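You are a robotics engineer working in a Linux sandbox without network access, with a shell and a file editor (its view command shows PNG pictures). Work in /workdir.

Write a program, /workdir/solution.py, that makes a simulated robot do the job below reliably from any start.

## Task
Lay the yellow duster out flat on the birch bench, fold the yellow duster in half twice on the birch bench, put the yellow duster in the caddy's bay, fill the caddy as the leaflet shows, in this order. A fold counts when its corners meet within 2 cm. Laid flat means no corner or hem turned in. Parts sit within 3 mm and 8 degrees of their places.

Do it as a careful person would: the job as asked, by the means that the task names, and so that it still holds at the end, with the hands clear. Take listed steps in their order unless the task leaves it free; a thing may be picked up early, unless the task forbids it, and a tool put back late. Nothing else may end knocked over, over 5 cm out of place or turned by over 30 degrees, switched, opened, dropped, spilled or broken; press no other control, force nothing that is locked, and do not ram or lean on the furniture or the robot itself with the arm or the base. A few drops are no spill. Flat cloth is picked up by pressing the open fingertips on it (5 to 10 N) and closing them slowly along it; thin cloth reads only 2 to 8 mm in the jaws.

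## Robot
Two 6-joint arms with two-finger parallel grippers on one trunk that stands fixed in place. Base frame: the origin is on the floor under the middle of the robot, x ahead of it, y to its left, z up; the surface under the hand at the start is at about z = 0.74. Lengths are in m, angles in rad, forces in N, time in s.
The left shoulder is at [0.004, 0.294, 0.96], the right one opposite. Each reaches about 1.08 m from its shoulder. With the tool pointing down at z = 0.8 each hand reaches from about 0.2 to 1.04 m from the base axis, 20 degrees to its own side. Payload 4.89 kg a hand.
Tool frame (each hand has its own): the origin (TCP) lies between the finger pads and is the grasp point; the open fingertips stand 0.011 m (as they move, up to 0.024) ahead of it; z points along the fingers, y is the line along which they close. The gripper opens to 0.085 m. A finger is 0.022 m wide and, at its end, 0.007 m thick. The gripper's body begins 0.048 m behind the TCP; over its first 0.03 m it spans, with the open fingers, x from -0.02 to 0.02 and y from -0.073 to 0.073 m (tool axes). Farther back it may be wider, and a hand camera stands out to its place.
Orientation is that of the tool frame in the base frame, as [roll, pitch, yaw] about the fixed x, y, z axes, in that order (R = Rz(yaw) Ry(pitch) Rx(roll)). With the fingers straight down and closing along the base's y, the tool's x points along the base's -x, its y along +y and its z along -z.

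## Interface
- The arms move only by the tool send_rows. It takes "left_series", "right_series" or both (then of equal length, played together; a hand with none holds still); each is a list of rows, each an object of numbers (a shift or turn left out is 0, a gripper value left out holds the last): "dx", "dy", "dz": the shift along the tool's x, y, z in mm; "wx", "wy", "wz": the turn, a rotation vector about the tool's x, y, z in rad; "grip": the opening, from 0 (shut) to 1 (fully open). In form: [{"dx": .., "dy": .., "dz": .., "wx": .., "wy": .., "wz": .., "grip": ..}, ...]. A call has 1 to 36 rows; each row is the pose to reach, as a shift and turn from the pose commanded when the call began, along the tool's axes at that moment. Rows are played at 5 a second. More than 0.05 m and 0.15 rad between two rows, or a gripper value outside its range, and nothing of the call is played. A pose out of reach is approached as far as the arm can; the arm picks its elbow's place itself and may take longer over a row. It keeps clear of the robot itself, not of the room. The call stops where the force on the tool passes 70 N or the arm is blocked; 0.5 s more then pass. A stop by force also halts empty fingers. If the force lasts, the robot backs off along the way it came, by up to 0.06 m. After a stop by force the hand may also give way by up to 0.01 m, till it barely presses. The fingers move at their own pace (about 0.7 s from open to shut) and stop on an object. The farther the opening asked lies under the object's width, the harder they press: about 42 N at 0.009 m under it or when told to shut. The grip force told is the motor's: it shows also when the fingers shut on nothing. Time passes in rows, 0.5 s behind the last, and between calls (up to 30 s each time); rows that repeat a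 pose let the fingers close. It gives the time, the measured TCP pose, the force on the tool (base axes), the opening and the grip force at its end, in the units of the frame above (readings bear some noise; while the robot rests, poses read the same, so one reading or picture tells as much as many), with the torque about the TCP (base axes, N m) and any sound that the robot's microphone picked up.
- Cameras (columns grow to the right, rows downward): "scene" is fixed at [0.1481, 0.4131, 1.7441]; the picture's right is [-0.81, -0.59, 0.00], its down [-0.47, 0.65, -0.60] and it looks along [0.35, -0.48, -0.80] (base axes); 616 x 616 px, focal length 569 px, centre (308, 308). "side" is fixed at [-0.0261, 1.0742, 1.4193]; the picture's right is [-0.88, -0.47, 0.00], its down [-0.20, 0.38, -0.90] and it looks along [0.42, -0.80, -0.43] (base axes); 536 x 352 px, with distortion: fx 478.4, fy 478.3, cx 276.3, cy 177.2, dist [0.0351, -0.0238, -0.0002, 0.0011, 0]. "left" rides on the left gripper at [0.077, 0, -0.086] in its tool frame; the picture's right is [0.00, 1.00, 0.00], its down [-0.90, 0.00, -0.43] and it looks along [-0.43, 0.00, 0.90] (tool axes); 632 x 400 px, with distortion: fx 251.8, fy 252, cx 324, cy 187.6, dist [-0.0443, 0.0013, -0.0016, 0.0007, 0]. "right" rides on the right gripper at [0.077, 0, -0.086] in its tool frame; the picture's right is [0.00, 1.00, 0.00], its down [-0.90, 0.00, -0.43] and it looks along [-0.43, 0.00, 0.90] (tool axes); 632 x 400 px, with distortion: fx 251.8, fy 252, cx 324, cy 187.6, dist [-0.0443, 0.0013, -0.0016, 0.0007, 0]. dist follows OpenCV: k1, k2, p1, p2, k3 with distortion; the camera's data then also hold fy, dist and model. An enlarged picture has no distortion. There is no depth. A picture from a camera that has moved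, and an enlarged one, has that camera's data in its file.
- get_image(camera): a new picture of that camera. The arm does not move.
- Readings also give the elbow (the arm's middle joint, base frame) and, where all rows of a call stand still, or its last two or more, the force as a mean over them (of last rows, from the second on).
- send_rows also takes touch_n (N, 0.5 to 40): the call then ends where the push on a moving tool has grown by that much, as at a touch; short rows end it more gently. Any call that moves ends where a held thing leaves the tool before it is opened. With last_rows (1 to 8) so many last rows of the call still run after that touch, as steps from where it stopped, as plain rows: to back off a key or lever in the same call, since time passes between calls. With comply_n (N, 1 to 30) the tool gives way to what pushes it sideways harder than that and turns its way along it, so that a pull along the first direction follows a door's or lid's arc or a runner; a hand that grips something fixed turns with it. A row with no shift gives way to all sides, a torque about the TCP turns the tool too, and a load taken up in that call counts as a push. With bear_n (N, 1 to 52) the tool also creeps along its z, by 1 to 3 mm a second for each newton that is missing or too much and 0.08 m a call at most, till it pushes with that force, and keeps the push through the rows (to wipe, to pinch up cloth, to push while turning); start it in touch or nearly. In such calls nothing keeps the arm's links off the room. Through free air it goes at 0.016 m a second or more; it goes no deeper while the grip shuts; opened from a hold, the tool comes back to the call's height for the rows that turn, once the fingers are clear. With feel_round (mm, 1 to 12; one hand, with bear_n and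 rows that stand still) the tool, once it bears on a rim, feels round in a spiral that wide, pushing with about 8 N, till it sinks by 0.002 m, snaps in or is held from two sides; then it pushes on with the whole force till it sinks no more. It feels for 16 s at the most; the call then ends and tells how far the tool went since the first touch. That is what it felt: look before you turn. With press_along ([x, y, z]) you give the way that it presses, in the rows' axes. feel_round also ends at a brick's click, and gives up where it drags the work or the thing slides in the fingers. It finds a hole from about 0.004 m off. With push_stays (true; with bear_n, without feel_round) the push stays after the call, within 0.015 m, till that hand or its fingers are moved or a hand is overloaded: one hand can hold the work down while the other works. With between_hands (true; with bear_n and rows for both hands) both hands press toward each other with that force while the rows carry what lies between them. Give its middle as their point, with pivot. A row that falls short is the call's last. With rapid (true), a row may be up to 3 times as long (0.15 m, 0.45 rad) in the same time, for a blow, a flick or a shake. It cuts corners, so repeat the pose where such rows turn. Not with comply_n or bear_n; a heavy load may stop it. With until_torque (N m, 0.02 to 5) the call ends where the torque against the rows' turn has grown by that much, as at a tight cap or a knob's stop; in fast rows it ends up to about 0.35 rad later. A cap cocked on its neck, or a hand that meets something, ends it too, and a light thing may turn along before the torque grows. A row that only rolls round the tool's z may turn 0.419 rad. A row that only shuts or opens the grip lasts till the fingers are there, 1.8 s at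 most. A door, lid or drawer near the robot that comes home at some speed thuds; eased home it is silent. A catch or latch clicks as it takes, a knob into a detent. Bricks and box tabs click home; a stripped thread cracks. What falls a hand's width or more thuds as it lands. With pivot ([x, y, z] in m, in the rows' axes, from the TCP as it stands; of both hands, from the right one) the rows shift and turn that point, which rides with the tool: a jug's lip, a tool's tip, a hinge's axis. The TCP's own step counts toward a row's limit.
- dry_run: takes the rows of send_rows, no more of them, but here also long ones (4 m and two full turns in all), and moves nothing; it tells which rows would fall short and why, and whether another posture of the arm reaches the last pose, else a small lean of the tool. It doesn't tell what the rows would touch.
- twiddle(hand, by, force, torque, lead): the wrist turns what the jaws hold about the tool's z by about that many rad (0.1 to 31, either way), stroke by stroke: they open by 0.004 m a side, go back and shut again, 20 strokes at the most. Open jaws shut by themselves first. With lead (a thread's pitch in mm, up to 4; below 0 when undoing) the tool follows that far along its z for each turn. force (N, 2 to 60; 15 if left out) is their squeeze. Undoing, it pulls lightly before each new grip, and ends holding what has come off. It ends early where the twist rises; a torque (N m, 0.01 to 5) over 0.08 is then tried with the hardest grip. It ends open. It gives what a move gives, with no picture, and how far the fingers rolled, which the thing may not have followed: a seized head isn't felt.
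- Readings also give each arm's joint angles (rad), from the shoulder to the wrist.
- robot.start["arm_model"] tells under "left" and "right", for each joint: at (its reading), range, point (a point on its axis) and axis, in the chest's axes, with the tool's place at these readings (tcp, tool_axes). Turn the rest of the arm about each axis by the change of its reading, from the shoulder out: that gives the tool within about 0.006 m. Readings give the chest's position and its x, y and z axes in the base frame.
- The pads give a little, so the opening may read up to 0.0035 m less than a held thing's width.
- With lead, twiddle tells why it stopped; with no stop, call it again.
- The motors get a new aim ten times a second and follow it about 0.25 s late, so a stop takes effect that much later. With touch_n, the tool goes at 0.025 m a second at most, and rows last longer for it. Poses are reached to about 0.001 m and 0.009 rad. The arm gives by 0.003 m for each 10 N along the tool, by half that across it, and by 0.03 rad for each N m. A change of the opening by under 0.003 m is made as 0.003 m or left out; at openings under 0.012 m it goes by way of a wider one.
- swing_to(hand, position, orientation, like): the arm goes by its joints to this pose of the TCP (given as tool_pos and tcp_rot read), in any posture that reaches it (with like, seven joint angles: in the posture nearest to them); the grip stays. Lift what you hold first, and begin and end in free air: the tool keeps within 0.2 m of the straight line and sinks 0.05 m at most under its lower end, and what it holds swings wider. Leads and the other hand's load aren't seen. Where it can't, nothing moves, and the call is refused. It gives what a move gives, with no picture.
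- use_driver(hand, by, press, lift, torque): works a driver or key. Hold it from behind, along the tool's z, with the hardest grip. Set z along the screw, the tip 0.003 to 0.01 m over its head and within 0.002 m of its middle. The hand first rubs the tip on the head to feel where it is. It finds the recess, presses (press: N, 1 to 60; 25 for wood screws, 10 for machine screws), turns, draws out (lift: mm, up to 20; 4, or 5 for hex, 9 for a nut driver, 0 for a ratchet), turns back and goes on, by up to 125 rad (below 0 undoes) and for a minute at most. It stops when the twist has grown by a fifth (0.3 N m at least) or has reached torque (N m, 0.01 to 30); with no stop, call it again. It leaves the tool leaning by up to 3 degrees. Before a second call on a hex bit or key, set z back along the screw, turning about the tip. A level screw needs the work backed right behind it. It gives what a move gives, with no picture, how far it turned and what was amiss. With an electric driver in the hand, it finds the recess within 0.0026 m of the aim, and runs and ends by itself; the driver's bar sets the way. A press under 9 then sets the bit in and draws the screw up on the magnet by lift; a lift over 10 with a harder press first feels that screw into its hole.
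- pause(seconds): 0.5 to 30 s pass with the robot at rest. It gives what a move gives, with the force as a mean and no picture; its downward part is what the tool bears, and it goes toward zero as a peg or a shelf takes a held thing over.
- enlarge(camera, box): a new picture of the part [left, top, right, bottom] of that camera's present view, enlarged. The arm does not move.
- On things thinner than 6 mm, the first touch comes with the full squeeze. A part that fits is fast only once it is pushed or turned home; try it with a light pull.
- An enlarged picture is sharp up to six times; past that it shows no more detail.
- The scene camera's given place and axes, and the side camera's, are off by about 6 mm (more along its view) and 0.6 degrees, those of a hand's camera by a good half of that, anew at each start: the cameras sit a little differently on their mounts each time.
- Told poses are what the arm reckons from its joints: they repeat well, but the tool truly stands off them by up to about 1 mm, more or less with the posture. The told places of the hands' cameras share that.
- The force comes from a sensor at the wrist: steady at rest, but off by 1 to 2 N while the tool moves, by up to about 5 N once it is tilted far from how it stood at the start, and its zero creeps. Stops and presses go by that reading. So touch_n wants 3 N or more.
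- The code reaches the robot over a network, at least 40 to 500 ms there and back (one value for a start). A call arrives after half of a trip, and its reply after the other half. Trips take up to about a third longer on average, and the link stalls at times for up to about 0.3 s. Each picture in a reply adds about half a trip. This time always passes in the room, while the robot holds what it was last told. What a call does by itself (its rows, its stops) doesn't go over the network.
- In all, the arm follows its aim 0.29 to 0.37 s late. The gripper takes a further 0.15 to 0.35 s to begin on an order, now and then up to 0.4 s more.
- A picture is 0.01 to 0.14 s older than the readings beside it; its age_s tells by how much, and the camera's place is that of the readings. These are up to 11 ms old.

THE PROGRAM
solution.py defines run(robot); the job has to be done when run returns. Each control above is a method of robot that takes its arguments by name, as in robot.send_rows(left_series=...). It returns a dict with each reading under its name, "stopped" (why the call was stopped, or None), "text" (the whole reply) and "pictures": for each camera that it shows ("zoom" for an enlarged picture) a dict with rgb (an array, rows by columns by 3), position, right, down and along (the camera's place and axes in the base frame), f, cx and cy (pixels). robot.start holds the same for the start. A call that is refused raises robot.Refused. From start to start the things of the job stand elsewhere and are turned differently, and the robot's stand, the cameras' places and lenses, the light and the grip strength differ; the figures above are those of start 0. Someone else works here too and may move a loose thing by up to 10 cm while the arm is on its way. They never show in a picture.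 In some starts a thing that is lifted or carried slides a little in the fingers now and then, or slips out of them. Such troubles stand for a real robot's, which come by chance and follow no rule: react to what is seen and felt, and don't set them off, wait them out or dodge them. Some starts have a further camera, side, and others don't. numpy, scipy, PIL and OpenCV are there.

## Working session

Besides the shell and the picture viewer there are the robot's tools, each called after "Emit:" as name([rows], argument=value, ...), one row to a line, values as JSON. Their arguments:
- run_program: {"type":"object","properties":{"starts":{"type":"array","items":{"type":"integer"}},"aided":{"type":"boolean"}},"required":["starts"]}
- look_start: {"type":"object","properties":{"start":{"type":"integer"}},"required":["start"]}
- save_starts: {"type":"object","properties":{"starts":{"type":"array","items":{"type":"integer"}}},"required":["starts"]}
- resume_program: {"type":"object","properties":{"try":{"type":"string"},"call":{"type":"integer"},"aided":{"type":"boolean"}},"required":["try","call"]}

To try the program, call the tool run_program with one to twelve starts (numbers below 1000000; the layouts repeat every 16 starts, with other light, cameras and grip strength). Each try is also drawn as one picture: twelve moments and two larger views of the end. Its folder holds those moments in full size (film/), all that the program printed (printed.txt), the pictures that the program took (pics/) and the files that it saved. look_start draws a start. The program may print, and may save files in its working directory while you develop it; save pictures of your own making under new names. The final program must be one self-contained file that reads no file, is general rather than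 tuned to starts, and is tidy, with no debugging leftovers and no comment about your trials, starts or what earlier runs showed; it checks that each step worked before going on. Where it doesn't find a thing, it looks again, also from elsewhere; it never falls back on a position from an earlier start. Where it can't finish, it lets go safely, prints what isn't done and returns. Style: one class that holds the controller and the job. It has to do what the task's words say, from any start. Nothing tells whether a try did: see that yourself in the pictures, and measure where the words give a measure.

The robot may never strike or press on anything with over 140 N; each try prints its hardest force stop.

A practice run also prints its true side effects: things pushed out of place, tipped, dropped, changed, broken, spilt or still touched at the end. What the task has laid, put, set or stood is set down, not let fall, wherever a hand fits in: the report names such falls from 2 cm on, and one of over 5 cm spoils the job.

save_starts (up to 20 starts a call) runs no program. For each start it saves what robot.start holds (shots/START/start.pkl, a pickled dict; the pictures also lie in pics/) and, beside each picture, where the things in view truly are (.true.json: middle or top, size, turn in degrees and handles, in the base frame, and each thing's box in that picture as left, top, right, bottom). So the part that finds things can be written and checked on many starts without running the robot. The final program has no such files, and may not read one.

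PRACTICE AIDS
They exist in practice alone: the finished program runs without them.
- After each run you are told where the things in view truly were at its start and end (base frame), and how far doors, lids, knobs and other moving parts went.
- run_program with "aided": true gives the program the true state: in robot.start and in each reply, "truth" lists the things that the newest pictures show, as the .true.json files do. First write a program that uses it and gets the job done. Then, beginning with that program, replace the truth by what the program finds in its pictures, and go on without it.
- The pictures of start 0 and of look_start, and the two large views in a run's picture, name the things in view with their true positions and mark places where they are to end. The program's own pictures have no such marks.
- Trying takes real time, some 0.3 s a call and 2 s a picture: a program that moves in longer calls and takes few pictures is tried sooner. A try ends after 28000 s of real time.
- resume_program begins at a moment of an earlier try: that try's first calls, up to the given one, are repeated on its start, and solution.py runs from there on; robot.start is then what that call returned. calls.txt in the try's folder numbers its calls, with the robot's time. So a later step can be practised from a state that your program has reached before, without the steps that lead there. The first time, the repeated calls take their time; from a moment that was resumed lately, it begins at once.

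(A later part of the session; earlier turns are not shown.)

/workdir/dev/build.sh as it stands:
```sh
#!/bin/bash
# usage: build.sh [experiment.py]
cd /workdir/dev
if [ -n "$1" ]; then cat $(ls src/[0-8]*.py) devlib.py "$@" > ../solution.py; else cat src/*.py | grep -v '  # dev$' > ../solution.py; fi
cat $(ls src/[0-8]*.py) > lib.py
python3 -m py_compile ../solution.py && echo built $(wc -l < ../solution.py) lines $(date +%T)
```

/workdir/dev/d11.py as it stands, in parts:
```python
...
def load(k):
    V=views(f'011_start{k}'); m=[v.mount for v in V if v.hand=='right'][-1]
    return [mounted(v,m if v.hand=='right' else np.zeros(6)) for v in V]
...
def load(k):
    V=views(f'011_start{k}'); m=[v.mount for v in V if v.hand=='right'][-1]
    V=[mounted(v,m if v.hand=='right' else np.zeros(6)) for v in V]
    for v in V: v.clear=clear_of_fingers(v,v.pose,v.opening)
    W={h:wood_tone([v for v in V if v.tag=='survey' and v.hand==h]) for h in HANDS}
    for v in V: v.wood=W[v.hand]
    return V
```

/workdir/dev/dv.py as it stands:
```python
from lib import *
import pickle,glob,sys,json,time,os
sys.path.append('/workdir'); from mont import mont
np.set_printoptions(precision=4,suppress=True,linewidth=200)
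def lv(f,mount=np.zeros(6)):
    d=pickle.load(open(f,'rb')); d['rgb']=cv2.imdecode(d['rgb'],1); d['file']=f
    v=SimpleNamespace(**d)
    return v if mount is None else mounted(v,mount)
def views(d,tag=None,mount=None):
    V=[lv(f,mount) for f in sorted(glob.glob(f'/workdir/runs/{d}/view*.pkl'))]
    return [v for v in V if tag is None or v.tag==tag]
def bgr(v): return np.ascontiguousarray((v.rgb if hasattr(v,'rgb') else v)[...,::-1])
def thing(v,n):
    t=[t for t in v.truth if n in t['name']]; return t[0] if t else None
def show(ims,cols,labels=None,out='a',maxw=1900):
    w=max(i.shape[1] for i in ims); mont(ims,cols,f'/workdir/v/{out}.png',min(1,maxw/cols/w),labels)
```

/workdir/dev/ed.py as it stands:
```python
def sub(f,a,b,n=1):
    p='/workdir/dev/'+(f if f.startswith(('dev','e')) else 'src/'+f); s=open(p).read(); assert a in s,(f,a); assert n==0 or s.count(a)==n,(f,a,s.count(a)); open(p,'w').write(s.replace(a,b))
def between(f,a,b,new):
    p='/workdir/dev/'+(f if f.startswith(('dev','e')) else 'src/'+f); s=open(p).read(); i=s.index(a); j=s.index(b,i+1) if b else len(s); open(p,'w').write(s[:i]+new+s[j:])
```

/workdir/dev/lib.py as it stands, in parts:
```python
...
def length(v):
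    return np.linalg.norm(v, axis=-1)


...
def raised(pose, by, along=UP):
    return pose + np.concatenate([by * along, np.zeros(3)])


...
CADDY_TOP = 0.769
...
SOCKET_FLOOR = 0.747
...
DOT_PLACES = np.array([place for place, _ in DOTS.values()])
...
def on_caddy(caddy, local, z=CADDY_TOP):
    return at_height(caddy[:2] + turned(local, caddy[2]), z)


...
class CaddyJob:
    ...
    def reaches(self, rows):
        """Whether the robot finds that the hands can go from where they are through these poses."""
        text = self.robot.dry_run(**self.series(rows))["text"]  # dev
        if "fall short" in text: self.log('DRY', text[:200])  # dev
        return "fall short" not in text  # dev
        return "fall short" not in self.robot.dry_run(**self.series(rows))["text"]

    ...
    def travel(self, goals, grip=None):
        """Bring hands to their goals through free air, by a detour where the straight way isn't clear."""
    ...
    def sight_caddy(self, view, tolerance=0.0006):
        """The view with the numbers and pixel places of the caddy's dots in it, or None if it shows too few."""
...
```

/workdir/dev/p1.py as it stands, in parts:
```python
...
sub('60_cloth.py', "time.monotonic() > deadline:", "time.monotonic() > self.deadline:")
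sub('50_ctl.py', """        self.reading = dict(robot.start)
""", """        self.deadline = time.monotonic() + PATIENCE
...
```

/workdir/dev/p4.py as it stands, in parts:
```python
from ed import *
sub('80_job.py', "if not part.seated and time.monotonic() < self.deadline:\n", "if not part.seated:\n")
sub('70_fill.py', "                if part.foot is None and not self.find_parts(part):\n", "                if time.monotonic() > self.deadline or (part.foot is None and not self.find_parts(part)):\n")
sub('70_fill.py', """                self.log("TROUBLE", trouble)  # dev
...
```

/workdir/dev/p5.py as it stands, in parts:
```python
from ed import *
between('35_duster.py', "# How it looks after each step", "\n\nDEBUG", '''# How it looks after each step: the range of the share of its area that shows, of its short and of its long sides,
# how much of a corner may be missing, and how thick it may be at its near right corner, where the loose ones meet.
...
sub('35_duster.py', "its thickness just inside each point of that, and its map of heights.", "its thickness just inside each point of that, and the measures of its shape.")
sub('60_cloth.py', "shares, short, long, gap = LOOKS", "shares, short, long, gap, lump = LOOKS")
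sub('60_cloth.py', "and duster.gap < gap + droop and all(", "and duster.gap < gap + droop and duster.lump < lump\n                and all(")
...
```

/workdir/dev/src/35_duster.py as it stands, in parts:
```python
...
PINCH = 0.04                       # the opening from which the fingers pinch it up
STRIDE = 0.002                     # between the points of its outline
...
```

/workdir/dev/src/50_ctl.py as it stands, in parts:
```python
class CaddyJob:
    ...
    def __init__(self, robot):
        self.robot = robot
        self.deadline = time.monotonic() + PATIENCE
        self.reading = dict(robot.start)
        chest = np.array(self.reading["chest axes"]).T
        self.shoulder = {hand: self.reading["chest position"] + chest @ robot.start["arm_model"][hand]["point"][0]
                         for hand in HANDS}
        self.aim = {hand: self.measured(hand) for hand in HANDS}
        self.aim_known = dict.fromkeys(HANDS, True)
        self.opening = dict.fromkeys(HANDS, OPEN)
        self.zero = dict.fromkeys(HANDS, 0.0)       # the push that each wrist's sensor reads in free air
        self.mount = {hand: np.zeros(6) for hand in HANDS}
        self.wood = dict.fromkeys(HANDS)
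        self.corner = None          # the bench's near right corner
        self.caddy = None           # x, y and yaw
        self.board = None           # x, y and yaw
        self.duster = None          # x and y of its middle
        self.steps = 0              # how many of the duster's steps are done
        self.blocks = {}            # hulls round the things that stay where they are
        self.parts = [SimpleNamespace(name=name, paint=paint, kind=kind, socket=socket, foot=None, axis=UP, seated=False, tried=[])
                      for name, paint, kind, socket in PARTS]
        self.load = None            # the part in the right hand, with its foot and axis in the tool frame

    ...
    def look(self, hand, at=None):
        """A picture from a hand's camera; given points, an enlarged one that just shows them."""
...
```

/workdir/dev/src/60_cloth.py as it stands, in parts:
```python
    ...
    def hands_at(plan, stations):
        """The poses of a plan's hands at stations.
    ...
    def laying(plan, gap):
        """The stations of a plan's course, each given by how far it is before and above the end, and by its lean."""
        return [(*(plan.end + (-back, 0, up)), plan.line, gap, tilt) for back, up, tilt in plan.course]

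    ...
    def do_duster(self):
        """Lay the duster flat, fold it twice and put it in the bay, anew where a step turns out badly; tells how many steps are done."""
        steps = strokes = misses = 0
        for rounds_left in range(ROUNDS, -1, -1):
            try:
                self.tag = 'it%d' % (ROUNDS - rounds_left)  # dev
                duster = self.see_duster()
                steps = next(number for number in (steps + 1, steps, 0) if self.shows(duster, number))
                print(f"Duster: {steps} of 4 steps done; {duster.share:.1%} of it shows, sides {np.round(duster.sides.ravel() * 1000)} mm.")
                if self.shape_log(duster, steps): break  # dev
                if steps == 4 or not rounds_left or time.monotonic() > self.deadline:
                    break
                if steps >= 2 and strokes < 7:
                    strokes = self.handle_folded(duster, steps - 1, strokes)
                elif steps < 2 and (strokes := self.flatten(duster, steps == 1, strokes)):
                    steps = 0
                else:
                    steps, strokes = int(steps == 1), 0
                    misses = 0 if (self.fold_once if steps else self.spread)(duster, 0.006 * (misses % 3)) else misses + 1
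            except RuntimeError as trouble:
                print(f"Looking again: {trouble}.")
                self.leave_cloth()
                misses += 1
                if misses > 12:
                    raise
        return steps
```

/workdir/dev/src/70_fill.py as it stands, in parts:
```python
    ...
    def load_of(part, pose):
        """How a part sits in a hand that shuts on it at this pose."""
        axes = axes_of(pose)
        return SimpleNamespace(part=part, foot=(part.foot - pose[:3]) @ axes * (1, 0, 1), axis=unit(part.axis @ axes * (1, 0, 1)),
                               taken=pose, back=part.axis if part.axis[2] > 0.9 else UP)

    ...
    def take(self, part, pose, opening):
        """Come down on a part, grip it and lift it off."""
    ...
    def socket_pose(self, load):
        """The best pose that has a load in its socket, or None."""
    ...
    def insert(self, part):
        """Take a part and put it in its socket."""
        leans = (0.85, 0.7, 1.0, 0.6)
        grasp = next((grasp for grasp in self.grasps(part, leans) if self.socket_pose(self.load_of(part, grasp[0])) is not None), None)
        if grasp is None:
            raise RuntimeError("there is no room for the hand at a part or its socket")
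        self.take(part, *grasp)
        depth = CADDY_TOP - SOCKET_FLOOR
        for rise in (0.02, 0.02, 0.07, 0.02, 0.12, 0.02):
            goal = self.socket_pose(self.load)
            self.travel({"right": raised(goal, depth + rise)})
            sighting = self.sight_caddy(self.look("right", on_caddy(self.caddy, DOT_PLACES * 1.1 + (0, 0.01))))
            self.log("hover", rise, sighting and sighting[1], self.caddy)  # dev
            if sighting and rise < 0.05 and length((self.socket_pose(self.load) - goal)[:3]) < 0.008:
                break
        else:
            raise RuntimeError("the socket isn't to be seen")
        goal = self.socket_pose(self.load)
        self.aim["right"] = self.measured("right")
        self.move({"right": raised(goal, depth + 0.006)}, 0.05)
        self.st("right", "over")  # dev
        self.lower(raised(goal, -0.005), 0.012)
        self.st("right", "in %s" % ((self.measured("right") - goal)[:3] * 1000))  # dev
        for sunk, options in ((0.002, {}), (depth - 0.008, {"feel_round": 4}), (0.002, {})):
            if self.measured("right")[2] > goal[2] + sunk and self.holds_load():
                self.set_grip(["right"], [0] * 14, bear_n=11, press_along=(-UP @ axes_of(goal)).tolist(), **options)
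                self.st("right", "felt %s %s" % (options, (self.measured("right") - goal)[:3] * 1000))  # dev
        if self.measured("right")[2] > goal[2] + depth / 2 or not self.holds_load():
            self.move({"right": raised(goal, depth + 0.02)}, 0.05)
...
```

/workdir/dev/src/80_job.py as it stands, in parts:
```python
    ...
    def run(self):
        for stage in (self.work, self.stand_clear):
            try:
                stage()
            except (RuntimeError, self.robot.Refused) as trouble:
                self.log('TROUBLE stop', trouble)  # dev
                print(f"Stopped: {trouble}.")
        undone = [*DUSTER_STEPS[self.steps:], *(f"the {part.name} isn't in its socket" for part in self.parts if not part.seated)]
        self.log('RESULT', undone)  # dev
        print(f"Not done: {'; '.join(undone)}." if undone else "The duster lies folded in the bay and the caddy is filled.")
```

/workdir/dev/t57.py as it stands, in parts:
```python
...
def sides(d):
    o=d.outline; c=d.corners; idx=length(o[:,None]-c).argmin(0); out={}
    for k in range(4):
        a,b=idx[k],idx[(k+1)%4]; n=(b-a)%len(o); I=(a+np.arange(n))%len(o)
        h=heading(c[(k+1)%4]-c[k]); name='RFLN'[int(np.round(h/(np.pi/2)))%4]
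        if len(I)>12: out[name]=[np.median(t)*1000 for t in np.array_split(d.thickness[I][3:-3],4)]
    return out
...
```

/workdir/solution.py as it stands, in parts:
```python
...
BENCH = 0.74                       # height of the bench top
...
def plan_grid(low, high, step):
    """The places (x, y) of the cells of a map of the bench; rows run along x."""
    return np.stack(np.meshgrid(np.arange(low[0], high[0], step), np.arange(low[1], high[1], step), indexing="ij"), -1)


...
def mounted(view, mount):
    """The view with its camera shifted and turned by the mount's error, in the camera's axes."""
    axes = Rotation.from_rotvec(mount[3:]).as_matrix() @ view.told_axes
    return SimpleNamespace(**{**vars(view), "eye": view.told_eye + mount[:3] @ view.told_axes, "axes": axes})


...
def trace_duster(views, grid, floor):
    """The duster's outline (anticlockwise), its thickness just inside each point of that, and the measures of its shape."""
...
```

```bash
cd /workdir/dev; grep -n "^class \|^def \|    def " devlib.py | cut -c1-120; sed -n '/^class /,/^class Dev/p' devlib.py | cut -c1-220 | head -50; cat e21.py | cut -c1-220
```

```text
6:def wall():
9:class Spy:
11:    def __init__(s,robot):
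13:    def __getattr__(s,k):
15:        def g(**kw):
22:    def log(s,*a): print(f'[{s.n} {s.t:.0f}]',*a,file=s.f)
23:    def thing(s,n):
26:class Dev(CaddyJob):
28:    def __init__(s,robot,origin=None,call=0):
39:    def restore(s,S):
44:    def look(s,hand,at=None):
49:    def cl(s,tag=''):
52:    def st(s,h,tag=''): s.log(tag,h,s.measured(h),'err',(s.measured(h)-s.aim[h])[:3]*1000,'F',s.force(h),'w',s.width(
53:    def note(s,**k):
55:    def film(s,tag):
60:    def peek(s, name):
63:    def corners_log(s, name):
66:    def wipe(self,corner,outward):
71:    def true_room(s):
80:    def true_part(s,p):
84:    def ptext(s,p):
88:    def parts_log(s,n): s.log('parts',n,s.board,' | '.join(s.ptext(p) for p in s.parts if not p.seated))
89:    def part_log(s,p,f): s.log('inspect',f,s.ptext(p),p.foot)
90:    def shows(s,d,steps):
93:    def flatten(s,d,flat,strokes):
96:    def true_stage(s):
102:    def shape_log(s,d,steps):
109:def shot_dev(robot,k):
118:def aided_dev(robot):
120:def pop_variant():
124:def which_shot(robot):
class Spy:
    "wraps the robot: logs calls, keeps the truth"
    def __init__(s,robot):
        s._r=robot; s.start=robot.start; s.Refused=robot.Refused; s.truth=robot.start.get('truth'); s.n=0; s.f=open('log.txt','a',buffering=1); s.t=0
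    def __getattr__(s,k):
        f=getattr(s._r,k)
        def g(**kw):
            r=f(**kw); s.n+=1; s.t=r.get('time_s',s.t)
            if r.get('truth'): s.truth=r['truth']
            odd=[l[:170] for l in r['text'].split('\n') if not l.startswith(('left_','right_','chest','time_s','left joints','right joints','taken','stops so far')) and ' times; it has' not in l]
            if odd and 'changed by as much' not in odd[0] and 'every row' not in odd[0]: s.log('   !',k,odd)
            return r
        return g
    def log(s,*a): print(f'[{s.n} {s.t:.0f}]',*a,file=s.f)
    def thing(s,n):
        t=[t for t in (s.truth or []) if n in t['name']]
        return t[0] if t else None
class Dev(CaddyJob):
def run(robot):
    line=pop_variant(); j=Dev(robot); j.V=eval('dict(%s)'%line); j.log('VARIANT',line)
    try: j.run()
    except Exception as e:
        import traceback; j.log('ERR',traceback.format_exc())
```

```bash
cd /workdir/dev; grep -l "ERR" ../runs/05[345]_*/log.txt; for n in 532 595 1357 1449 1610 1665; do sed -n ${n}p ../solution.py; done
```

```text
DUSTER_STEPS = ("the duster isn't laid flat", "the duster isn't folded", "the duster isn't folded a second time", "the duster isn't in the bay")
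    ends = {*np.flatnonzero((angles == ndimage.minimum_filter1d(angles, 15, mode="wrap")) & (angles < 2.6)), *np.flatnonzero(angles < 3.3)[::12]}
            plan.gap = next((gap for gap in np.linspace(taut, plan.gap, 4) if self.reaches(self.hands_at(plan, self.laying(plan, gap)))), plan.gap)
            first, last = np.take(duster.outline, sorted(point + sense * round(run / STRIDE) for run in (skip, skip + PINCH)), 0, mode="wrap")
                                     np.interp(angle, (0.45, 2.7), (-1.0, 0.9)) * outward, 0) for angle in np.linspace(0, np.pi, 13)[1:]]}, 0.09)
        """Do the next thing that helps the open duster to lie flat and square; gives the new count of such strokes, or 0 if nothing helps."""
```

```bash
cd /workdir/dev; cat > p6.py <<'EOF'
from ed import *
sub('35_duster.py', '''"the duster isn't folded", "the duster isn't folded a second time", "the duster isn't in the bay")''',
 '''"the duster isn't folded", "the duster isn't folded a second time",
                "the duster isn't in the bay")''')
sub('35_duster.py', '''(angles < 2.6)), *np.flatnonzero(angles < 3.3)[::12]}''', '''(angles < 2.6)),
            *np.flatnonzero(angles < 3.3)[::12]}''')
sub('60_cloth.py', '''            plan.gap = next((gap for gap in np.linspace(taut, plan.gap, 4) if self.reaches(self.hands_at(plan, self.laying(plan, gap)))), plan.gap)
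''', '''            gaps = np.linspace(taut, plan.gap, 4)
            plan.gap = next((gap for gap in gaps if self.reaches(self.hands_at(plan, self.laying(plan, gap)))), plan.gap)
''')
sub('60_cloth.py', '''            first, last = np.take(duster.outline, sorted(point + sense * round(run / STRIDE) for run in (skip, skip + PINCH)), 0, mode="wrap")
''', '''            numbers = sorted(point + sense * round(run / STRIDE) for run in (skip, skip + PINCH))
            first, last = duster.outline.take(numbers, 0, mode="wrap")
''')
sub('60_cloth.py', ''' * outward, 0) for angle in np.linspace(0, np.pi, 13)[1:]]}, 0.09)''', ''' * outward, 0)
                            for angle in np.linspace(0, np.pi, 13)[1:]]}, 0.09)''')
sub('60_cloth.py', "gives the new count of such strokes, or 0 if nothing helps.", "gives the new count of such strokes, or else 0.")
sub('50_ctl.py', """        self.deadline = time""", """        self.mishaps = (RuntimeError, ValueError, IndexError, cv2.error, robot.Refused)         # these are worth another go
        self.deadline = time""")
sub('60_cloth.py', """            except RuntimeError as trouble:
                print(f"Looking""", """            except self.mishaps as trouble:
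                print(f"Looking""")
sub('70_fill.py', "            except RuntimeError as trouble:\n", "            except self.mishaps as trouble:\n")
sub('80_job.py', "except (RuntimeError, self.robot.Refused) as trouble:", "except Exception as trouble:")
sub('70_fill.py', """            goal = self.socket_pose(self.load)
            self.travel({"right": raised(goal, depth + rise)})
            sighting = self.sight_caddy(self.look("right", on_caddy(self.caddy, DOT_PLACES * 1.1 + (0, 0.01))))
            self.log("hover", rise, sighting and sighting[1], self.caddy)  # dev
            if sighting and rise < 0.05 and length((self.socket_pose(self.load) - goal)[:3]) < 0.008:
                break
        else:
            raise RuntimeError("the socket isn't to be seen")
        goal = self.socket_pose(self.load)
""", """            self.travel({"right": raised(goal, depth + rise)})
            sighting = self.sight_caddy(self.look("right", on_caddy(self.caddy, DOT_PLACES * 1.1 + (0, 0.01))))
            self.log("hover", rise, sighting and sighting[1], self.caddy)  # dev
            former, goal = goal, self.socket_pose(self.load)
            if goal is None:
                raise RuntimeError("there is no room for the hand at a socket")
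            if sighting and rise < 0.05 and length((goal - former)[:3]) < 0.008:
                break
        else:
            raise RuntimeError("the socket isn't to be seen")
""")
sub('70_fill.py', """        self.take(part, *grasp)
        depth = CADDY_TOP - SOCKET_FLOOR
""", """        goal, depth = self.socket_pose(self.load_of(part, grasp[0])), CADDY_TOP - SOCKET_FLOOR
        self.take(part, *grasp)
""")
EOF
timeout 20 python3 p6.py; sed -n '/def insert/,/def check_sockets/p' src/70_fill.py | grep -v "# dev"; sed -n '/def socket_pose/,/def insert/p' src/70_fill.py
```

```text
    def insert(self, part):
        """Take a part and put it in its socket."""
        leans = (0.85, 0.7, 1.0, 0.6)
        grasp = next((grasp for grasp in self.grasps(part, leans) if self.socket_pose(self.load_of(part, grasp[0])) is not None), None)
        if grasp is None:
            raise RuntimeError("there is no room for the hand at a part or its socket")
        goal, depth = self.socket_pose(self.load_of(part, grasp[0])), CADDY_TOP - SOCKET_FLOOR
        self.take(part, *grasp)
        for rise in (0.02, 0.02, 0.07, 0.02, 0.12, 0.02):
            self.travel({"right": raised(goal, depth + rise)})
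            sighting = self.sight_caddy(self.look("right", on_caddy(self.caddy, DOT_PLACES * 1.1 + (0, 0.01))))
            former, goal = goal, self.socket_pose(self.load)
            if goal is None:
                raise RuntimeError("there is no room for the hand at a socket")
            if sighting and rise < 0.05 and length((goal - former)[:3]) < 0.008:
                break
        else:
            raise RuntimeError("the socket isn't to be seen")
        self.aim["right"] = self.measured("right")
        self.move({"right": raised(goal, depth + 0.006)}, 0.05)
        self.lower(raised(goal, -0.005), 0.012)
        for sunk, options in ((0.002, {}), (depth - 0.008, {"feel_round": 4}), (0.002, {})):
            if self.measured("right")[2] > goal[2] + sunk and self.holds_load():
                self.set_grip(["right"], [0] * 14, bear_n=11, press_along=(-UP @ axes_of(goal)).tolist(), **options)
        if self.measured("right")[2] > goal[2] + depth / 2 or not self.holds_load():
            self.move({"right": raised(goal, depth + 0.02)}, 0.05)
            raise RuntimeError("a part doesn't go into its socket")
        self.release(2 * part.kind.radius + 0.01, part.kind.height - part.kind.grip + 0.02)
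        part.seated = True
        self.put_caddy(self.caddy)
        self.check_sockets()

    def check_sockets(self):
    def socket_pose(self, load):
        """The best pose that has a load in its socket, or None."""
        part, turns = load.part, np.arange(24) * np.pi / 12
        poses = self.placings(load, [on_caddy(self.caddy, part.socket, SOCKET_FLOOR)], self.caddy[2] + turns)
        held, self.load = self.load, None
        costs = (self.crowding(poses, 2 * part.kind.radius + 0.012, part) + np.abs(np.sin(turns))
                 + 0.3 * np.abs(poses[:, 3] - self.pan("right", poses)))
        self.load = held
        return poses[np.argmin(costs)] if costs.min() < np.inf else None

    def insert(self, part):
```

```bash
cd /workdir/dev; cat > p7.py <<'EOF'
from ed import *
sub('70_fill.py', """        goal, depth = self.socket_pose(self.load_of(part, grasp[0])), CADDY_TOP - SOCKET_FLOOR
        self.take(part, *grasp)
        for rise in (0.02, 0.02, 0.07, 0.02, 0.12, 0.02):
""", """        self.take(part, *grasp)
        goal, depth = self.socket_pose(self.load), CADDY_TOP - SOCKET_FLOOR
        for rise in (0.02, 0.02, 0.07, 0.02, 0.12, 0.02):
            if goal is None:
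                raise RuntimeError("there is no room for the hand at a socket")
""")
sub('70_fill.py', """            if goal is None:
                raise RuntimeError("there is no room for the hand at a socket")
            if sighting and rise""", """            if sighting and goal is not None and rise""")
EOF
timeout 20 python3 p7.py; ./build.sh e21.py; timeout 100 python3 -u t61.py 1 6 | grep -v "^Duster" | cut -c1-330
cat > t78.py <<'EOF'
from dv import *
import importlib.util
sp=importlib.util.spec_from_file_location('sol','/workdir/solution.py'); S=importlib.util.module_from_spec(sp); sp.loader.exec_module(S)
for d,tag in (('055_start151','it7'),('055_start148','it5'),('055_start148','it0')):
    V=[mounted(v,v.mount) for v in views(d) if v.tag==tag][-4:]; D=pickle.load(open('/workdir/runs/%s/shape_%s.pkl'%(d,tag),'rb'))[3]
    E=S.trace_duster(V,plan_grid(D.cells.min(0)-.025,D.cells.max(0)+.025,.001),BENCH); print(d,tag,round(E.lump,4),f"{E.share:.1%} {np.round(E.sides.ravel() * 1000)}")
EOF
./build.sh; timeout 100 python3 t78.py; awk 'length>140 {print FILENAME": "NR": "length}' ../solution.py; sed -n '/def insert/,/lower(raised/p' ../solution.py; cp -r src src_run056
```

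```text
built 2204 lines 09:50:50
1 4 lane 0.87 0 X 0 D[ -2. -60.] 0 E0.29,c0.4 0 D[  4. 110.] 0 E0.29,c0.5 0 E0.29,c0.4 1 t1 t1 1 t1 1 F 2 s332.0 2 s-10.0 2 s12.0 2 G 3 s135.0 3 B 4 t437 cpu 5
6 4 lane 0.93 0 X 0 D[-20. -57.] 0 E0.29,c0.4 0 D[-10.  89.] 0 E0.29,c0.6 0 E0.29,c0.4 1 t1 t1 1 t1 1 F 2 s257.0 2 s-10.0 2 s12.0 2 G 3 s135.0 3 B 4 t413 cpu 5
built 2025 lines 09:50:56
055_start151 it7 0.0134 25.3% [138. 135. 139. 135.]
055_start148 it5 0.0088 25.7% [138. 138. 141. 137.]
055_start148 it0 0.0026 22.3% [ 56. 145. 195. 255.]
    def insert(self, part):
        """Take a part and put it in its socket."""
        leans = (0.85, 0.7, 1.0, 0.6)
        grasp = next((grasp for grasp in self.grasps(part, leans) if self.socket_pose(self.load_of(part, grasp[0])) is not None), None)
        if grasp is None:
            raise RuntimeError("there is no room for the hand at a part or its socket")
        self.take(part, *grasp)
        goal, depth = self.socket_pose(self.load), CADDY_TOP - SOCKET_FLOOR
        for rise in (0.02, 0.02, 0.07, 0.02, 0.12, 0.02):
            if goal is None:
                raise RuntimeError("there is no room for the hand at a socket")
            self.travel({"right": raised(goal, depth + rise)})
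            sighting = self.sight_caddy(self.look("right", on_caddy(self.caddy, DOT_PLACES * 1.1 + (0, 0.01))))
            former, goal = goal, self.socket_pose(self.load)
            if sighting and goal is not None and rise < 0.05 and length((goal - former)[:3]) < 0.008:
                break
        else:
            raise RuntimeError("the socket isn't to be seen")
        self.aim["right"] = self.measured("right")
        self.move({"right": raised(goal, depth + 0.006)}, 0.05)
        self.lower(raised(goal, -0.005), 0.012)
```

Emit:
run_program(starts=[1013,1014,1015,1016,1017,1018,1019,1020,1021,1022,1023,1024])

```text
start 1013: the program ran to its end; ended at 909 s after 362 calls; force stops 0; side effects: fc red is still touched; picture: runs/056_start1013/film.png
truly, at the start (base frame, m): yellow duster middle [0.561, 0.275, 0.756], its own corners [[0.574, 0.267, 0.741], [0.474, 0.256, 0.76], [0.479, 0.232, 0.757], [0.703, 0.278, 0.741]], 29% lying open; birch bench top [0.785, 0.07, 0.74], turned 90.0 degrees; caddy's bay top [0.665, 0.027, 0.747], turned -90.0 degrees; finishing caddy middle [0.598, 0.027, 0.754], turned -90.0 degrees; pine stain bottle middle [0.637, -0.41, 0.752], turned 6.0 degrees; cherry stain bottle middle [0.571, -0.368, 0.783], turned 6.0 degrees; mahogany stain bottle middle [0.395, -0.197, 0.752], turned -89.0 degrees; walnut stain bottle middle [0.631, -0.223, 0.783], turned 59.0 degrees; ebony stain bottle middle [0.568, -0.218, 0.783], turned 80.0 degrees; clear wax jar middle [0.394, -0.275, 0.759], turned -89.0 degrees; dark wax jar middle [0.762, -0.187, 0.759], turned 88.0 degrees; gilt cream jar middle [0.45, -0.343, 0.772], turned -163.0 degrees; stubby wax brush middle [0.68, -0.238, 0.81], turned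 -90.0 degrees; stubby wax brush middle [0.68, -0.302, 0.81], turned -90.0 degrees; caddy leaflet middle [0.924, 0.025, 0.873], turned -89.0 degrees; stain board middle [0.575, -0.27, 0.756], turned -90.0 degrees
truly, at the end (base frame, m): yellow duster middle [0.666, 0.028, 0.75], its own corners [[0.595, -0.032, 0.756], [0.603, -0.039, 0.753], [0.604, -0.037, 0.751], [0.614, -0.017, 0.747]], 26% lying open; birch bench top [0.785, 0.07, 0.74], turned 90.0 degrees; caddy's bay top [0.665, 0.028, 0.747], turned -90.0 degrees; finishing caddy middle [0.598, 0.028, 0.754], turned -90.0 degrees; pine stain bottle middle [0.542, 0.104, 0.78], turned -116.0 degrees; cherry stain bottle middle [0.543, 0.066, 0.78], turned 111.0 degrees; mahogany stain bottle middle [0.497, 0.194, 0.791], turned -18.0 degrees; walnut stain bottle middle [0.631, -0.223, 0.783], turned 59.0 degrees; ebony stain bottle middle [0.568, -0.218, 0.783], turned 80.0 degrees; clear wax jar middle [0.394, -0.275, 0.759], turned -89.0 degrees; dark wax jar middle [0.762, -0.187, 0.759], turned 88.0 degrees; gilt cream jar middle [0.45, -0.343, 0.772], turned -163.0 degrees; stubby wax brush middle [0.68, -0.238, 0.81], turned -90.0 degrees; stubby wax brush middle [0.68, -0.302, 0.81], turned -90.0 degrees
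Duster: 0 of 4 steps done; 27.2% of it shows, sides [145. 135. 196. 155.] mm.
Duster: 0 of 4 steps done; 58.1% of it shows, sides [324. 104. 232. 239.] mm.
Duster: 0 of 4 steps done; 95.9% of it shows, sides [275. 263. 273. 271.] mm.
Duster: 1 of 4 steps done; 97.7% of it shows, sides [272. 269. 272. 272.] mm.
Looking again: the arms were stopped: hand out of reach, approached as far as the arm can: row 4 (row 4: joint 3 at its end (1 is at the shoulder); short by 0.007 m and 0.0 rad).
Duster: 2 of 4 steps done; 50.2% of it shows, sides [137. 137. 275. 276.] mm.
Duster: 2 of 4 steps done; 50.3% of it shows, sides [136. 136. 276. 278.] mm.
Duster: 2 of 4 steps done; 50.0% of it shows, sides [135. 137. 278. 273.] mm.
Duster: 3 of 4 steps done; 25.6% of it shows, sides [137. 137. 140. 140.] mm.
Duster: 3 of 4 steps done; 24.4% of it shows, sides [133. 129. 140. 140.] mm.
Duster: 4 of 4 steps done; 26.8% of it shows, sides [137. 143. 145. 140.] mm.
Looking again for the mahogany stain bottle: the arm didn't get to its goal: hand out of reach, approached as far as the arm can: row 12 (row 12: the arm would meet the other arm; short by 0.004 m and 0.035 rad).
Looking again for the mahogany stain bottle: the arm didn't get to its goal: hand out of reach, approached as far as the arm can: row 12 (row 12: the arm would meet the other arm; short by 0.011 m and 0.087 rad).
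Looking again for the mahogany stain bottle: the arm didn't get to its goal: hand out of reach, approached as far as the arm can: row 12 (row 12: the arm would meet the other arm; short by 0.004 m and 0.035 rad).
Stopped: the arm didn't get to its goal: hand out of reach, approached as far as the arm can: row 3 (row 3: the arm would meet the other arm; short by 0.001 m and 0.07 rad).
Stopped: the arm didn't get to its goal: hand out of reach, approached as far as the arm can: row 3 (row 3: the arm would meet the other arm; short by 0.001 m and 0.07 rad).
Not done: the mahogany stain bottle isn't in its socket; the walnut stain bottle isn't in its socket; the ebony stain bottle isn't in its socket; the clear wax jar isn't in its socket; the dark wax jar isn't in its socket; the gilt cream jar isn't in its socket; the first brush isn't in its socket; the second brush isn't in its socket.

start 1014: the program ran to its end; ended at 1581 s after 667 calls; force stops 0; side effects: none; picture: runs/056_start1014/film.png
truly, at the start (base frame, m): yellow duster middle [0.546, 0.308, 0.755], its own corners [[0.557, 0.287, 0.741], [0.465, 0.302, 0.77], [0.462, 0.249, 0.755], [0.666, 0.28, 0.741]], 31% lying open; birch bench top [0.685, 0.07, 0.74], turned 90.0 degrees; caddy's bay top [0.553, 0.011, 0.747], turned -99.0 degrees; finishing caddy middle [0.487, 0.022, 0.754], turned -99.0 degrees; pine stain bottle middle [0.443, -0.336, 0.783], turned -147.0 degrees; cherry stain bottle middle [0.532, -0.347, 0.783], turned 83.0 degrees; mahogany stain bottle middle [0.301, -0.175, 0.752], turned -97.0 degrees; walnut stain bottle middle [0.347, -0.28, 0.783], turned -76.0 degrees; ebony stain bottle middle [0.435, -0.182, 0.783], turned -122.0 degrees;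 clear wax jar middle [0.343, -0.344, 0.772], turned 28.0 degrees; dark wax jar middle [0.506, -0.255, 0.772], turned 28.0 degrees; gilt cream jar middle [0.42, -0.249, 0.772], turned 124.0 degrees; stubby wax brush middle [0.58, -0.238, 0.81], turned -90.0 degrees; stubby wax brush middle [0.58, -0.302, 0.81], turned -90.0 degrees; stain board middle [0.475, -0.27, 0.756], turned -90.0 degrees; caddy leaflet middle [0.816, 0.001, 0.873], turned -82.0 degrees
truly, at the end (base frame, m): yellow duster middle [0.444, 0.344, 0.742], its own corners [[0.591, 0.472, 0.741], [0.526, 0.244, 0.743], [0.304, 0.217, 0.741], [0.321, 0.481, 0.749]], 94% lying open; birch bench top [0.685, 0.07, 0.74], turned 90.0 degrees; caddy's bay top [0.553, 0.011, 0.747], turned -99.0 degrees; finishing caddy middle [0.487, 0.022, 0.754], turned -99.0 degrees; pine stain bottle middle [0.443, -0.336, 0.783], turned -147.0 degrees; cherry stain bottle middle [0.532, -0.347, 0.783], turned 83.0 degrees; mahogany stain bottle middle [0.301, -0.175, 0.752], turned -97.0 degrees; walnut stain bottle middle [0.347, -0.28, 0.783], turned -76.0 degrees; ebony stain bottle middle [0.435, -0.182, 0.783], turned -122.0 degrees; clear wax jar middle [0.343, -0.344, 0.772], turned 28.0 degrees; dark wax jar middle [0.506, -0.255, 0.772], turned 28.0 degrees; gilt cream jar middle [0.42, -0.249, 0.772], turned 124.0 degrees; stubby wax brush middle [0.58, -0.238, 0.81], turned -90.0 degrees; stubby wax brush middle [0.58, -0.302, 0.81], turned -90.0 degrees; stain board middle [0.475, -0.27, 0.756], turned -90.0 degrees; teal t-shirt middle [0.653, 0.595, 0.774], its own corners (two of the hem, then the upper outer ends) [[0.722, 0.595, 0.742], [0.666, 0.595, 0.741], [0.625, 0.689, 0.741], [0.712, 0.513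, 0.745]], the middle of its top edge [0.562, 0.601, 0.741], 21% lying open
m.
Duster: 0 of 4 steps done; 96.7% of it shows, sides [274. 267. 276. 266.] mm.
Duster: 0 of 4 steps done; 97.9% of it shows, sides [271. 269. 274. 274.] mm.
Duster: 1 of 4 steps done; 96.9% of it shows, sides [273. 266. 272. 268.] mm.
Duster: 2 of 4 steps done; 48.8% of it shows, sides [133. 135. 272. 273.] mm.
Duster: 2 of 4 steps done; 49.0% of it shows, sides [137. 133. 270. 275.] mm.
Duster: 0 of 4 steps done; 26.7% of it shows, sides [138. 135. 140. 153.] mm.
Duster: 0 of 4 steps done; 25.4% of it shows, sides [151.  69. 323. 185.] mm.
Duster: 0 of 4 steps done; 31.6% of it shows, sides [ 69. 157. 233. 233.] mm.
Duster: 0 of 4 steps done; 52.5% of it shows, sides [ 22. 267. 284. 360.] mm.
Duster: 0 of 4 steps done; 80.9% of it shows, sides [222. 232. 267. 273.] mm.
Duster: 0 of 4 steps done; 81.1% of it shows, sides [229. 224. 266. 270.] mm.
Duster: 0 of 4 steps done; 81.8% of it shows, sides [229. 232. 266. 266.] mm.
Duster: 0 of 4 steps done; 88.9% of it shows, sides [241. 253. 264. 271.] mm.
Duster: 0 of 4 steps done; 96.0% of it shows, sides [264. 268. 268. 278.] mm.
Duster: 1 of 4 steps done; 97.0% of it shows, sides [270. 268. 271. 271.] mm.
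Duster: 2 of 4 steps done; 49.3% of it shows, sides [137. 133. 270. 278.] mm.
Duster: 2 of 4 steps done; 48.7% of it shows, sides [135. 133. 272. 270.] mm.
Duster: 0 of 4 steps done; 26.0% of it shows, sides [138. 139. 146. 135.] mm.
Duster: 0 of 4 steps done; 34.5% of it shows, sides [160. 171. 117. 235.] mm.
Duster: 0 of 4 steps done; 45.4% of it shows, sides [201. 149. 174. 207.] mm.
Duster: 0 of 4 steps done; 64.6% of it shows, sides [211. 154. 273. 270.] mm.
Duster: 0 of 4 steps done; 94.3% of it shows, sides [271. 266. 276. 263.] mm.
Duster: 0 of 4 steps done; 95.6% of it shows, sides [274. 262. 274. 266.] mm.
Duster: 0 of 4 steps done; 94.4% of it shows, sides [270. 264. 270. 269.] mm.
Duster: 0 of 4 steps done; 94.3% of it shows, sides [271. 265. 277. 264.] mm.
Not done: the duster isn't laid flat; the duster isn't folded; the duster isn't folded a second time; the duster isn't in the bay; the pine stain bottle isn't in its socket; the cherry stain bottle isn't in its socket; the mahogany stain bottle isn't in its socket; the walnut stain bottle isn't in its socket; the ebony stain bottle isn't in its socket; the clear wax jar isn't in its socket; the dark wax jar isn't in its socket; the gilt cream jar isn't in its socket; the first brush isn't in its socket; the second brush isn't in its socket.

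start 1015: the program ran to its end; ended at 1193 s after 473 calls; force stops 0; side effects: none; picture: runs/056_start1015/film.png
truly, at the start (base frame, m): yellow duster middle [0.557, 0.267, 0.754], its own corners [[0.544, 0.231, 0.741], [0.465, 0.274, 0.741], [0.482, 0.222, 0.767], [0.705, 0.248, 0.741]], 32% lying open; birch bench top [0.735, 0.07, 0.74], turned 90.0 degrees; caddy's bay top [0.479, -0.004, 0.747], turned 86.0 degrees; finishing caddy middle [0.546, -0.008, 0.754], turned 86.0 degrees; pine stain bottle middle [0.636, -0.186, 0.783], turned 86.0 degrees; cherry stain bottle middle [0.554, -0.137, 0.765], turned -174.0 degrees; mahogany stain bottle middle [0.574, -0.237, 0.783], turned -46.0 degrees; walnut stain bottle middle [0.682, -0.415, 0.752], turned -1.0 degrees; ebony stain bottle middle [0.483, -0.297, 0.783], turned 103.0 degrees; clear wax jar middle [0.492, -0.196, 0.772], turned -109.0 degrees; dark wax jar middle [0.559, -0.344, 0.772], turned -10.0 degrees; gilt cream jar middle [0.347, -0.201, 0.759], turned 86.0 degrees; stubby wax brush middle [0.637, -0.238, 0.81], turned -92.0 degrees; stubby wax brush middle [0.635, -0.302, 0.81], turned -92.0 degrees; stain board middle [0.531, -0.267, 0.756], turned -92.0 degrees; caddy leaflet middle [0.861, 0.074, 0.873], turned -86.0 degrees
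truly, at the end (base frame, m): yellow duster middle [0.48, -0.003, 0.75], its own corners [[0.425, 0.066, 0.748], [0.422, 0.071, 0.751], [0.418, 0.069, 0.752], [0.42, 0.055, 0.748]], 26% lying open; birch bench top [0.735, 0.07, 0.74], turned 90.0 degrees; caddy's bay top [0.479, -0.004, 0.747], turned 86.0 degrees; finishing caddy middle [0.546, -0.008, 0.754], turned 86.0 degrees; pine stain bottle middle [0.596, -0.087, 0.78], turned -97.0 degrees; cherry stain bottle middle [0.598, -0.049, 0.78], turned -111.0 degrees; mahogany stain bottle middle [0.6, -0.011, 0.78], turned 41.0 degrees; walnut stain bottle middle [0.603, 0.027, 0.78], turned 11.0 degrees; ebony stain bottle middle [0.605, 0.065, 0.78], turned -172.0 degrees; clear wax jar middle [0.664, -0.063, 0.769], turned -37.0 degrees; dark wax jar middle [0.667, -0.015, 0.769], turned 76.0 degrees; gilt cream jar middle [0.671, 0.033, 0.769], turned -7.0 degrees; stubby wax brush middle [0.673, 0.071, 0.807], turned -6.0 degrees; stubby wax brush middle [0.662, -0.102, 0.807], turned -51.0 degrees; stain board middle [0.531, -0.267, 0.756], turned -92.0 degrees
Duster: 0 of 4 steps done; 30.4% of it shows, sides [ 89. 156. 213. 201.] mm.
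Duster: 0 of 4 steps done; 84.1% of it shows, sides [254. 226. 258. 269.] mm.
Duster: 0 of 4 steps done; 94.6% of it shows, sides [258. 271. 267. 275.] mm.
Duster: 1 of 4 steps done; 95.2% of it shows, sides [263. 265. 269. 272.] mm.
Duster: 2 of 4 steps done; 49.5% of it shows, sides [135. 136. 275. 272.] mm.
Duster: 2 of 4 steps done; 48.3% of it shows, sides [135. 135. 263. 272.] mm.
Duster: 3 of 4 steps done; 25.0% of it shows, sides [137. 135. 137. 137.] mm.
Duster: 3 of 4 steps done; 25.0% of it shows, sides [135. 136. 137. 137.] mm.
Duster: 4 of 4 steps done; 26.2% of it shows, sides [141. 137. 140. 140.] mm.
The duster lies folded in the bay and the caddy is filled.

start 1016: the program ran to its end; ended at 1577 s after 630 calls; force stops 0; side effects: none; picture: runs/056_start1016/film.png
truly, at the start (base frame, m): yellow duster middle [0.491, 0.196, 0.756], its own corners [[0.501, 0.173, 0.751], [0.404, 0.172, 0.764], [0.41, 0.18, 0.758], [0.625, 0.194, 0.741]], 27% lying open; birch bench top [0.735, -0.03, 0.74], turned 90.0 degrees; caddy's bay top [0.549, -0.137, 0.747], turned -173.0 degrees; finishing caddy middle [0.541, -0.07, 0.754], turned -173.0 degrees; pine stain bottle middle [0.647, -0.507, 0.752], turned 5.0 degrees; cherry stain bottle middle [0.652, -0.28, 0.783], turned 148.0 degrees; mahogany stain bottle middle [0.487, -0.347, 0.783], turned 131.0 degrees; walnut stain bottle middle [0.508, -0.299, 0.783], turned -49.0 degrees; ebony stain bottle middle [0.562, -0.372, 0.783], turned -19.0 degrees; clear wax jar middle [0.391, -0.518, 0.759], turned 180.0 degrees; dark wax jar middle [0.488, -0.465, 0.772], turned 72.0 degrees; gilt cream jar middle [0.413, -0.377, 0.772], turned -62.0 degrees; stubby wax brush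 middle [0.63, -0.338, 0.81], turned -90.0 degrees; stubby wax brush middle [0.63, -0.402, 0.81], turned -90.0 degrees; stain board middle [0.525, -0.37, 0.756], turned -90.0 degrees; caddy leaflet middle [0.857, -0.029, 0.873], turned -81.0 degrees
truly, at the end (base frame, m): yellow duster middle [0.5, 0.265, 0.742], its own corners [[0.643, 0.142, 0.744], [0.383, 0.137, 0.747], [0.36, 0.4, 0.741], [0.629, 0.408, 0.743]], 96% lying open; birch bench top [0.735, -0.03, 0.74], turned 90.0 degrees; caddy's bay top [0.549, -0.137, 0.747], turned -173.0 degrees; finishing caddy middle [0.541, -0.07, 0.754], turned -173.0 degrees; pine stain bottle middle [0.647, -0.507, 0.752], turned 5.0 degrees; cherry stain bottle middle [0.652, -0.28, 0.783], turned 148.0 degrees; mahogany stain bottle middle [0.487, -0.347, 0.783], turned 131.0 degrees; walnut stain bottle middle [0.508, -0.299, 0.783], turned -49.0 degrees; ebony stain bottle middle [0.562, -0.372, 0.783], turned -19.0 degrees; clear wax jar middle [0.391, -0.518, 0.759], turned 180.0 degrees; dark wax jar middle [0.488, -0.465, 0.772], turned 72.0 degrees; gilt cream jar middle [0.413, -0.377, 0.772], turned -62.0 degrees; stubby wax brush middle [0.63, -0.338, 0.81], turned -90.0 degrees; stubby wax brush middle [0.63, -0.402, 0.81], turned -90.0 degrees; stain board middle [0.525, -0.37, 0.756], turned -90.0 degrees; teal t-shirt middle [0.703, 0.495, 0.774], its own corners (two of the hem, then the upper outer ends) [[0.772, 0.495, 0.742], [0.716, 0.495, 0.741], [0.675, 0.589, 0.741], [0.762, 0.413, 0.745]], the middle of its top edge [0.61, 0.506, 0.742], 21% lying open
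m.
Duster: 0 of 4 steps done; 33.8% of it shows, sides [185. 123. 183. 213.] mm.
Duster: 0 of 4 steps done; 70.9% of it shows, sides [277. 172. 228. 272.] mm.
Duster: 0 of 4 steps done; 80.7% of it shows, sides [259. 220. 274. 243.] mm.
Duster: 0 of 4 steps done; 91.5% of it shows, sides [269. 249. 271. 276.] mm.
Duster: 0 of 4 steps done; 86.7% of it shows, sides [249. 243. 274. 256.] mm.
Duster: 0 of 4 steps done; 92.5% of it shows, sides [284. 249. 266. 270.] mm.
Duster: 0 of 4 steps done; 85.0% of it shows, sides [241. 245. 273. 249.] mm.
Duster: 1 of 4 steps done; 96.9% of it shows, sides [263. 274. 273. 272.] mm.
Duster: 1 of 4 steps done; 96.8% of it shows, sides [270. 267. 272. 267.] mm.
Duster: 2 of 4 steps done; 49.8% of it shows, sides [134. 137. 275. 274.] mm.
Duster: 2 of 4 steps done; 48.7% of it shows, sides [135. 137. 262. 275.] mm.
Duster: 3 of 4 steps done; 25.5% of it shows, sides [137. 136. 143. 136.] mm.
Duster: 3 of 4 steps done; 25.1% of it shows, sides [136. 133. 141. 137.] mm.
Duster: 0 of 4 steps done; 27.6% of it shows, sides [138. 150. 149. 140.] mm.
Duster: 0 of 4 steps done; 37.6% of it shows, sides [164. 111. 248. 202.] mm.
Duster: 0 of 4 steps done; 67.8% of it shows, sides [179. 241. 274. 225.] mm.
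Duster: 0 of 4 steps done; 78.9% of it shows, sides [226. 221. 268. 269.] mm.
Duster: 0 of 4 steps done; 79.8% of it shows, sides [231. 228. 264. 267.] mm.
Duster: 0 of 4 steps done; 94.5% of it shows, sides [265. 268. 273. 264.] mm.
Duster: 0 of 4 steps done; 94.6% of it shows, sides [269. 264. 270. 264.] mm.
Duster: 0 of 4 steps done; 96.5% of it shows, sides [269. 268. 274. 266.] mm.
Duster: 0 of 4 steps done; 96.8% of it shows, sides [270. 266. 272. 268.] mm.
Duster: 0 of 4 steps done; 96.9% of it shows, sides [269. 266. 273. 271.] mm.
Duster: 0 of 4 steps done; 96.4% of it shows, sides [266. 270. 270. 268.] mm.
Duster: 0 of 4 steps done; 96.1% of it shows, sides [269. 262. 272. 271.] mm.
Not done: the duster isn't laid flat; the duster isn't folded; the duster isn't folded a second time; the duster isn't in the bay; the pine stain bottle isn't in its socket; the cherry stain bottle isn't in its socket; the mahogany stain bottle isn't in its socket; the walnut stain bottle isn't in its socket; the ebony stain bottle isn't in its socket; the clear wax jar isn't in its socket; the dark wax jar isn't in its socket; the gilt cream jar isn't in its socket; the first brush isn't in its socket; the second brush isn't in its socket.

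start 1017: the program ran to its end; ended at 1428 s after 607 calls; force stops 0; side effects: none; picture: runs/056_start1017/film.png
truly, at the start (base frame, m): yellow duster middle [0.53, 0.322, 0.755], its own corners [[0.533, 0.299, 0.754], [0.447, 0.319, 0.74], [0.525, 0.258, 0.762], [0.664, 0.295, 0.741]], 27% lying open; birch bench top [0.785, 0.07, 0.74], turned 90.0 degrees; caddy's bay top [0.628, -0.016, 0.747], turned -87.0 degrees; finishing caddy middle [0.561, -0.019, 0.754], turned -87.0 degrees; pine stain bottle middle [0.525, -0.297, 0.783], turned 20.0 degrees; cherry stain bottle middle [0.538, -0.368, 0.783], turned -136.0 degrees; mahogany stain bottle middle [0.724, -0.171, 0.752], turned -93.0 degrees; walnut stain bottle middle [0.619, -0.404, 0.752], turned 4.0 degrees; ebony stain bottle middle [0.474, -0.246, 0.783], turned 121.0 degrees; clear wax jar middle [0.692, -0.404, 0.759], turned 7.0 degrees; dark wax jar middle [0.611, -0.284, 0.772], turned -4.0 degrees; gilt cream jar middle [0.438, -0.321, 0.772], turned 10.0 degrees; stubby wax brush middle [0.664, -0.232, 0.81], turned -86.0 degrees; stubby wax brush middle [0.669, -0.295, 0.81], turned -86.0 degrees; stain board middle [0.562, -0.272, 0.756], turned -86.0 degrees; caddy leaflet middle [0.912, 0.08, 0.873], turned -85.0 degrees
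truly, at the end (base frame, m): yellow duster middle [0.628, -0.018, 0.75], its own corners [[0.57, -0.086, 0.753], [0.569, -0.086, 0.763], [0.568, -0.083, 0.75], [0.568, -0.089, 0.752]], 26% lying open; birch bench top [0.785, 0.07, 0.74], turned 90.0 degrees; caddy's bay top [0.628, -0.016, 0.747], turned -87.0 degrees; finishing caddy middle [0.561, -0.019, 0.754], turned -87.0 degrees; pine stain bottle middle [0.502, 0.054, 0.78], turned 147.0 degrees; cherry stain bottle middle [0.504, 0.016, 0.78], turned -30.0 degrees; mahogany stain bottle middle [0.506, -0.022, 0.78], turned -9.0 degrees; walnut stain bottle middle [0.508, -0.06, 0.78], turned -8.0 degrees; ebony stain bottle middle [0.51, -0.097, 0.78], turned -146.0 degrees; clear wax jar middle [0.437, 0.023, 0.769], turned -122.0 degrees; dark wax jar middle [0.439, -0.025, 0.769], turned 89.0 degrees; gilt cream jar middle [0.442, -0.073, 0.769], turned 103.0 degrees; stubby wax brush middle [0.444, -0.112, 0.807], turned 8.0 degrees; stubby wax brush middle [0.435, 0.061, 0.807], turned 53.0 degrees; stain board middle [0.562, -0.272, 0.756], turned -86.0 degrees
Duster: 0 of 4 steps done; 25.9% of it shows, sides [ 69. 162. 202. 168.] mm.
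Duster: 0 of 4 steps done; 33.2% of it shows, sides [110. 122. 227. 216.] mm.
Duster: 0 of 4 steps done; 78.0% of it shows, sides [233. 209. 272. 267.] mm.
Duster: 0 of 4 steps done; 78.8% of it shows, sides [233. 212. 267. 274.] mm.
Duster: 0 of 4 steps done; 75.5% of it shows, sides [203. 232. 270. 262.] mm.
Duster: 0 of 4 steps done; 77.2% of it shows, sides [204. 239. 268. 266.] mm.
Duster: 0 of 4 steps done; 94.8% of it shows, sides [272. 267. 276. 263.] mm.
Duster: 1 of 4 steps done; 97.5% of it shows, sides [271. 268. 273. 273.] mm.
Duster: 1 of 4 steps done; 96.6% of it shows, sides [268. 268. 266. 276.] mm.
Duster: 1 of 4 steps done; 96.7% of it shows, sides [268. 268. 266. 275.] mm.
Duster: 2 of 4 steps done; 49.3% of it shows, sides [137. 133. 273. 272.] mm.
Duster: 2 of 4 steps done; 48.2% of it shows, sides [135. 132. 273. 265.] mm.
Duster: 3 of 4 steps done; 25.2% of it shows, sides [137. 134. 141. 136.] mm.
Duster: 3 of 4 steps done; 24.8% of it shows, sides [135. 133. 139. 137.] mm.
Duster: 4 of 4 steps done; 25.8% of it shows, sides [138. 139. 139. 139.] mm.
The duster lies folded in the bay and the caddy is filled.

start 1018: the program ran to its end; ended at 1420 s after 610 calls; force stops 0; side effects: none; picture: runs/056_start1018/film.png
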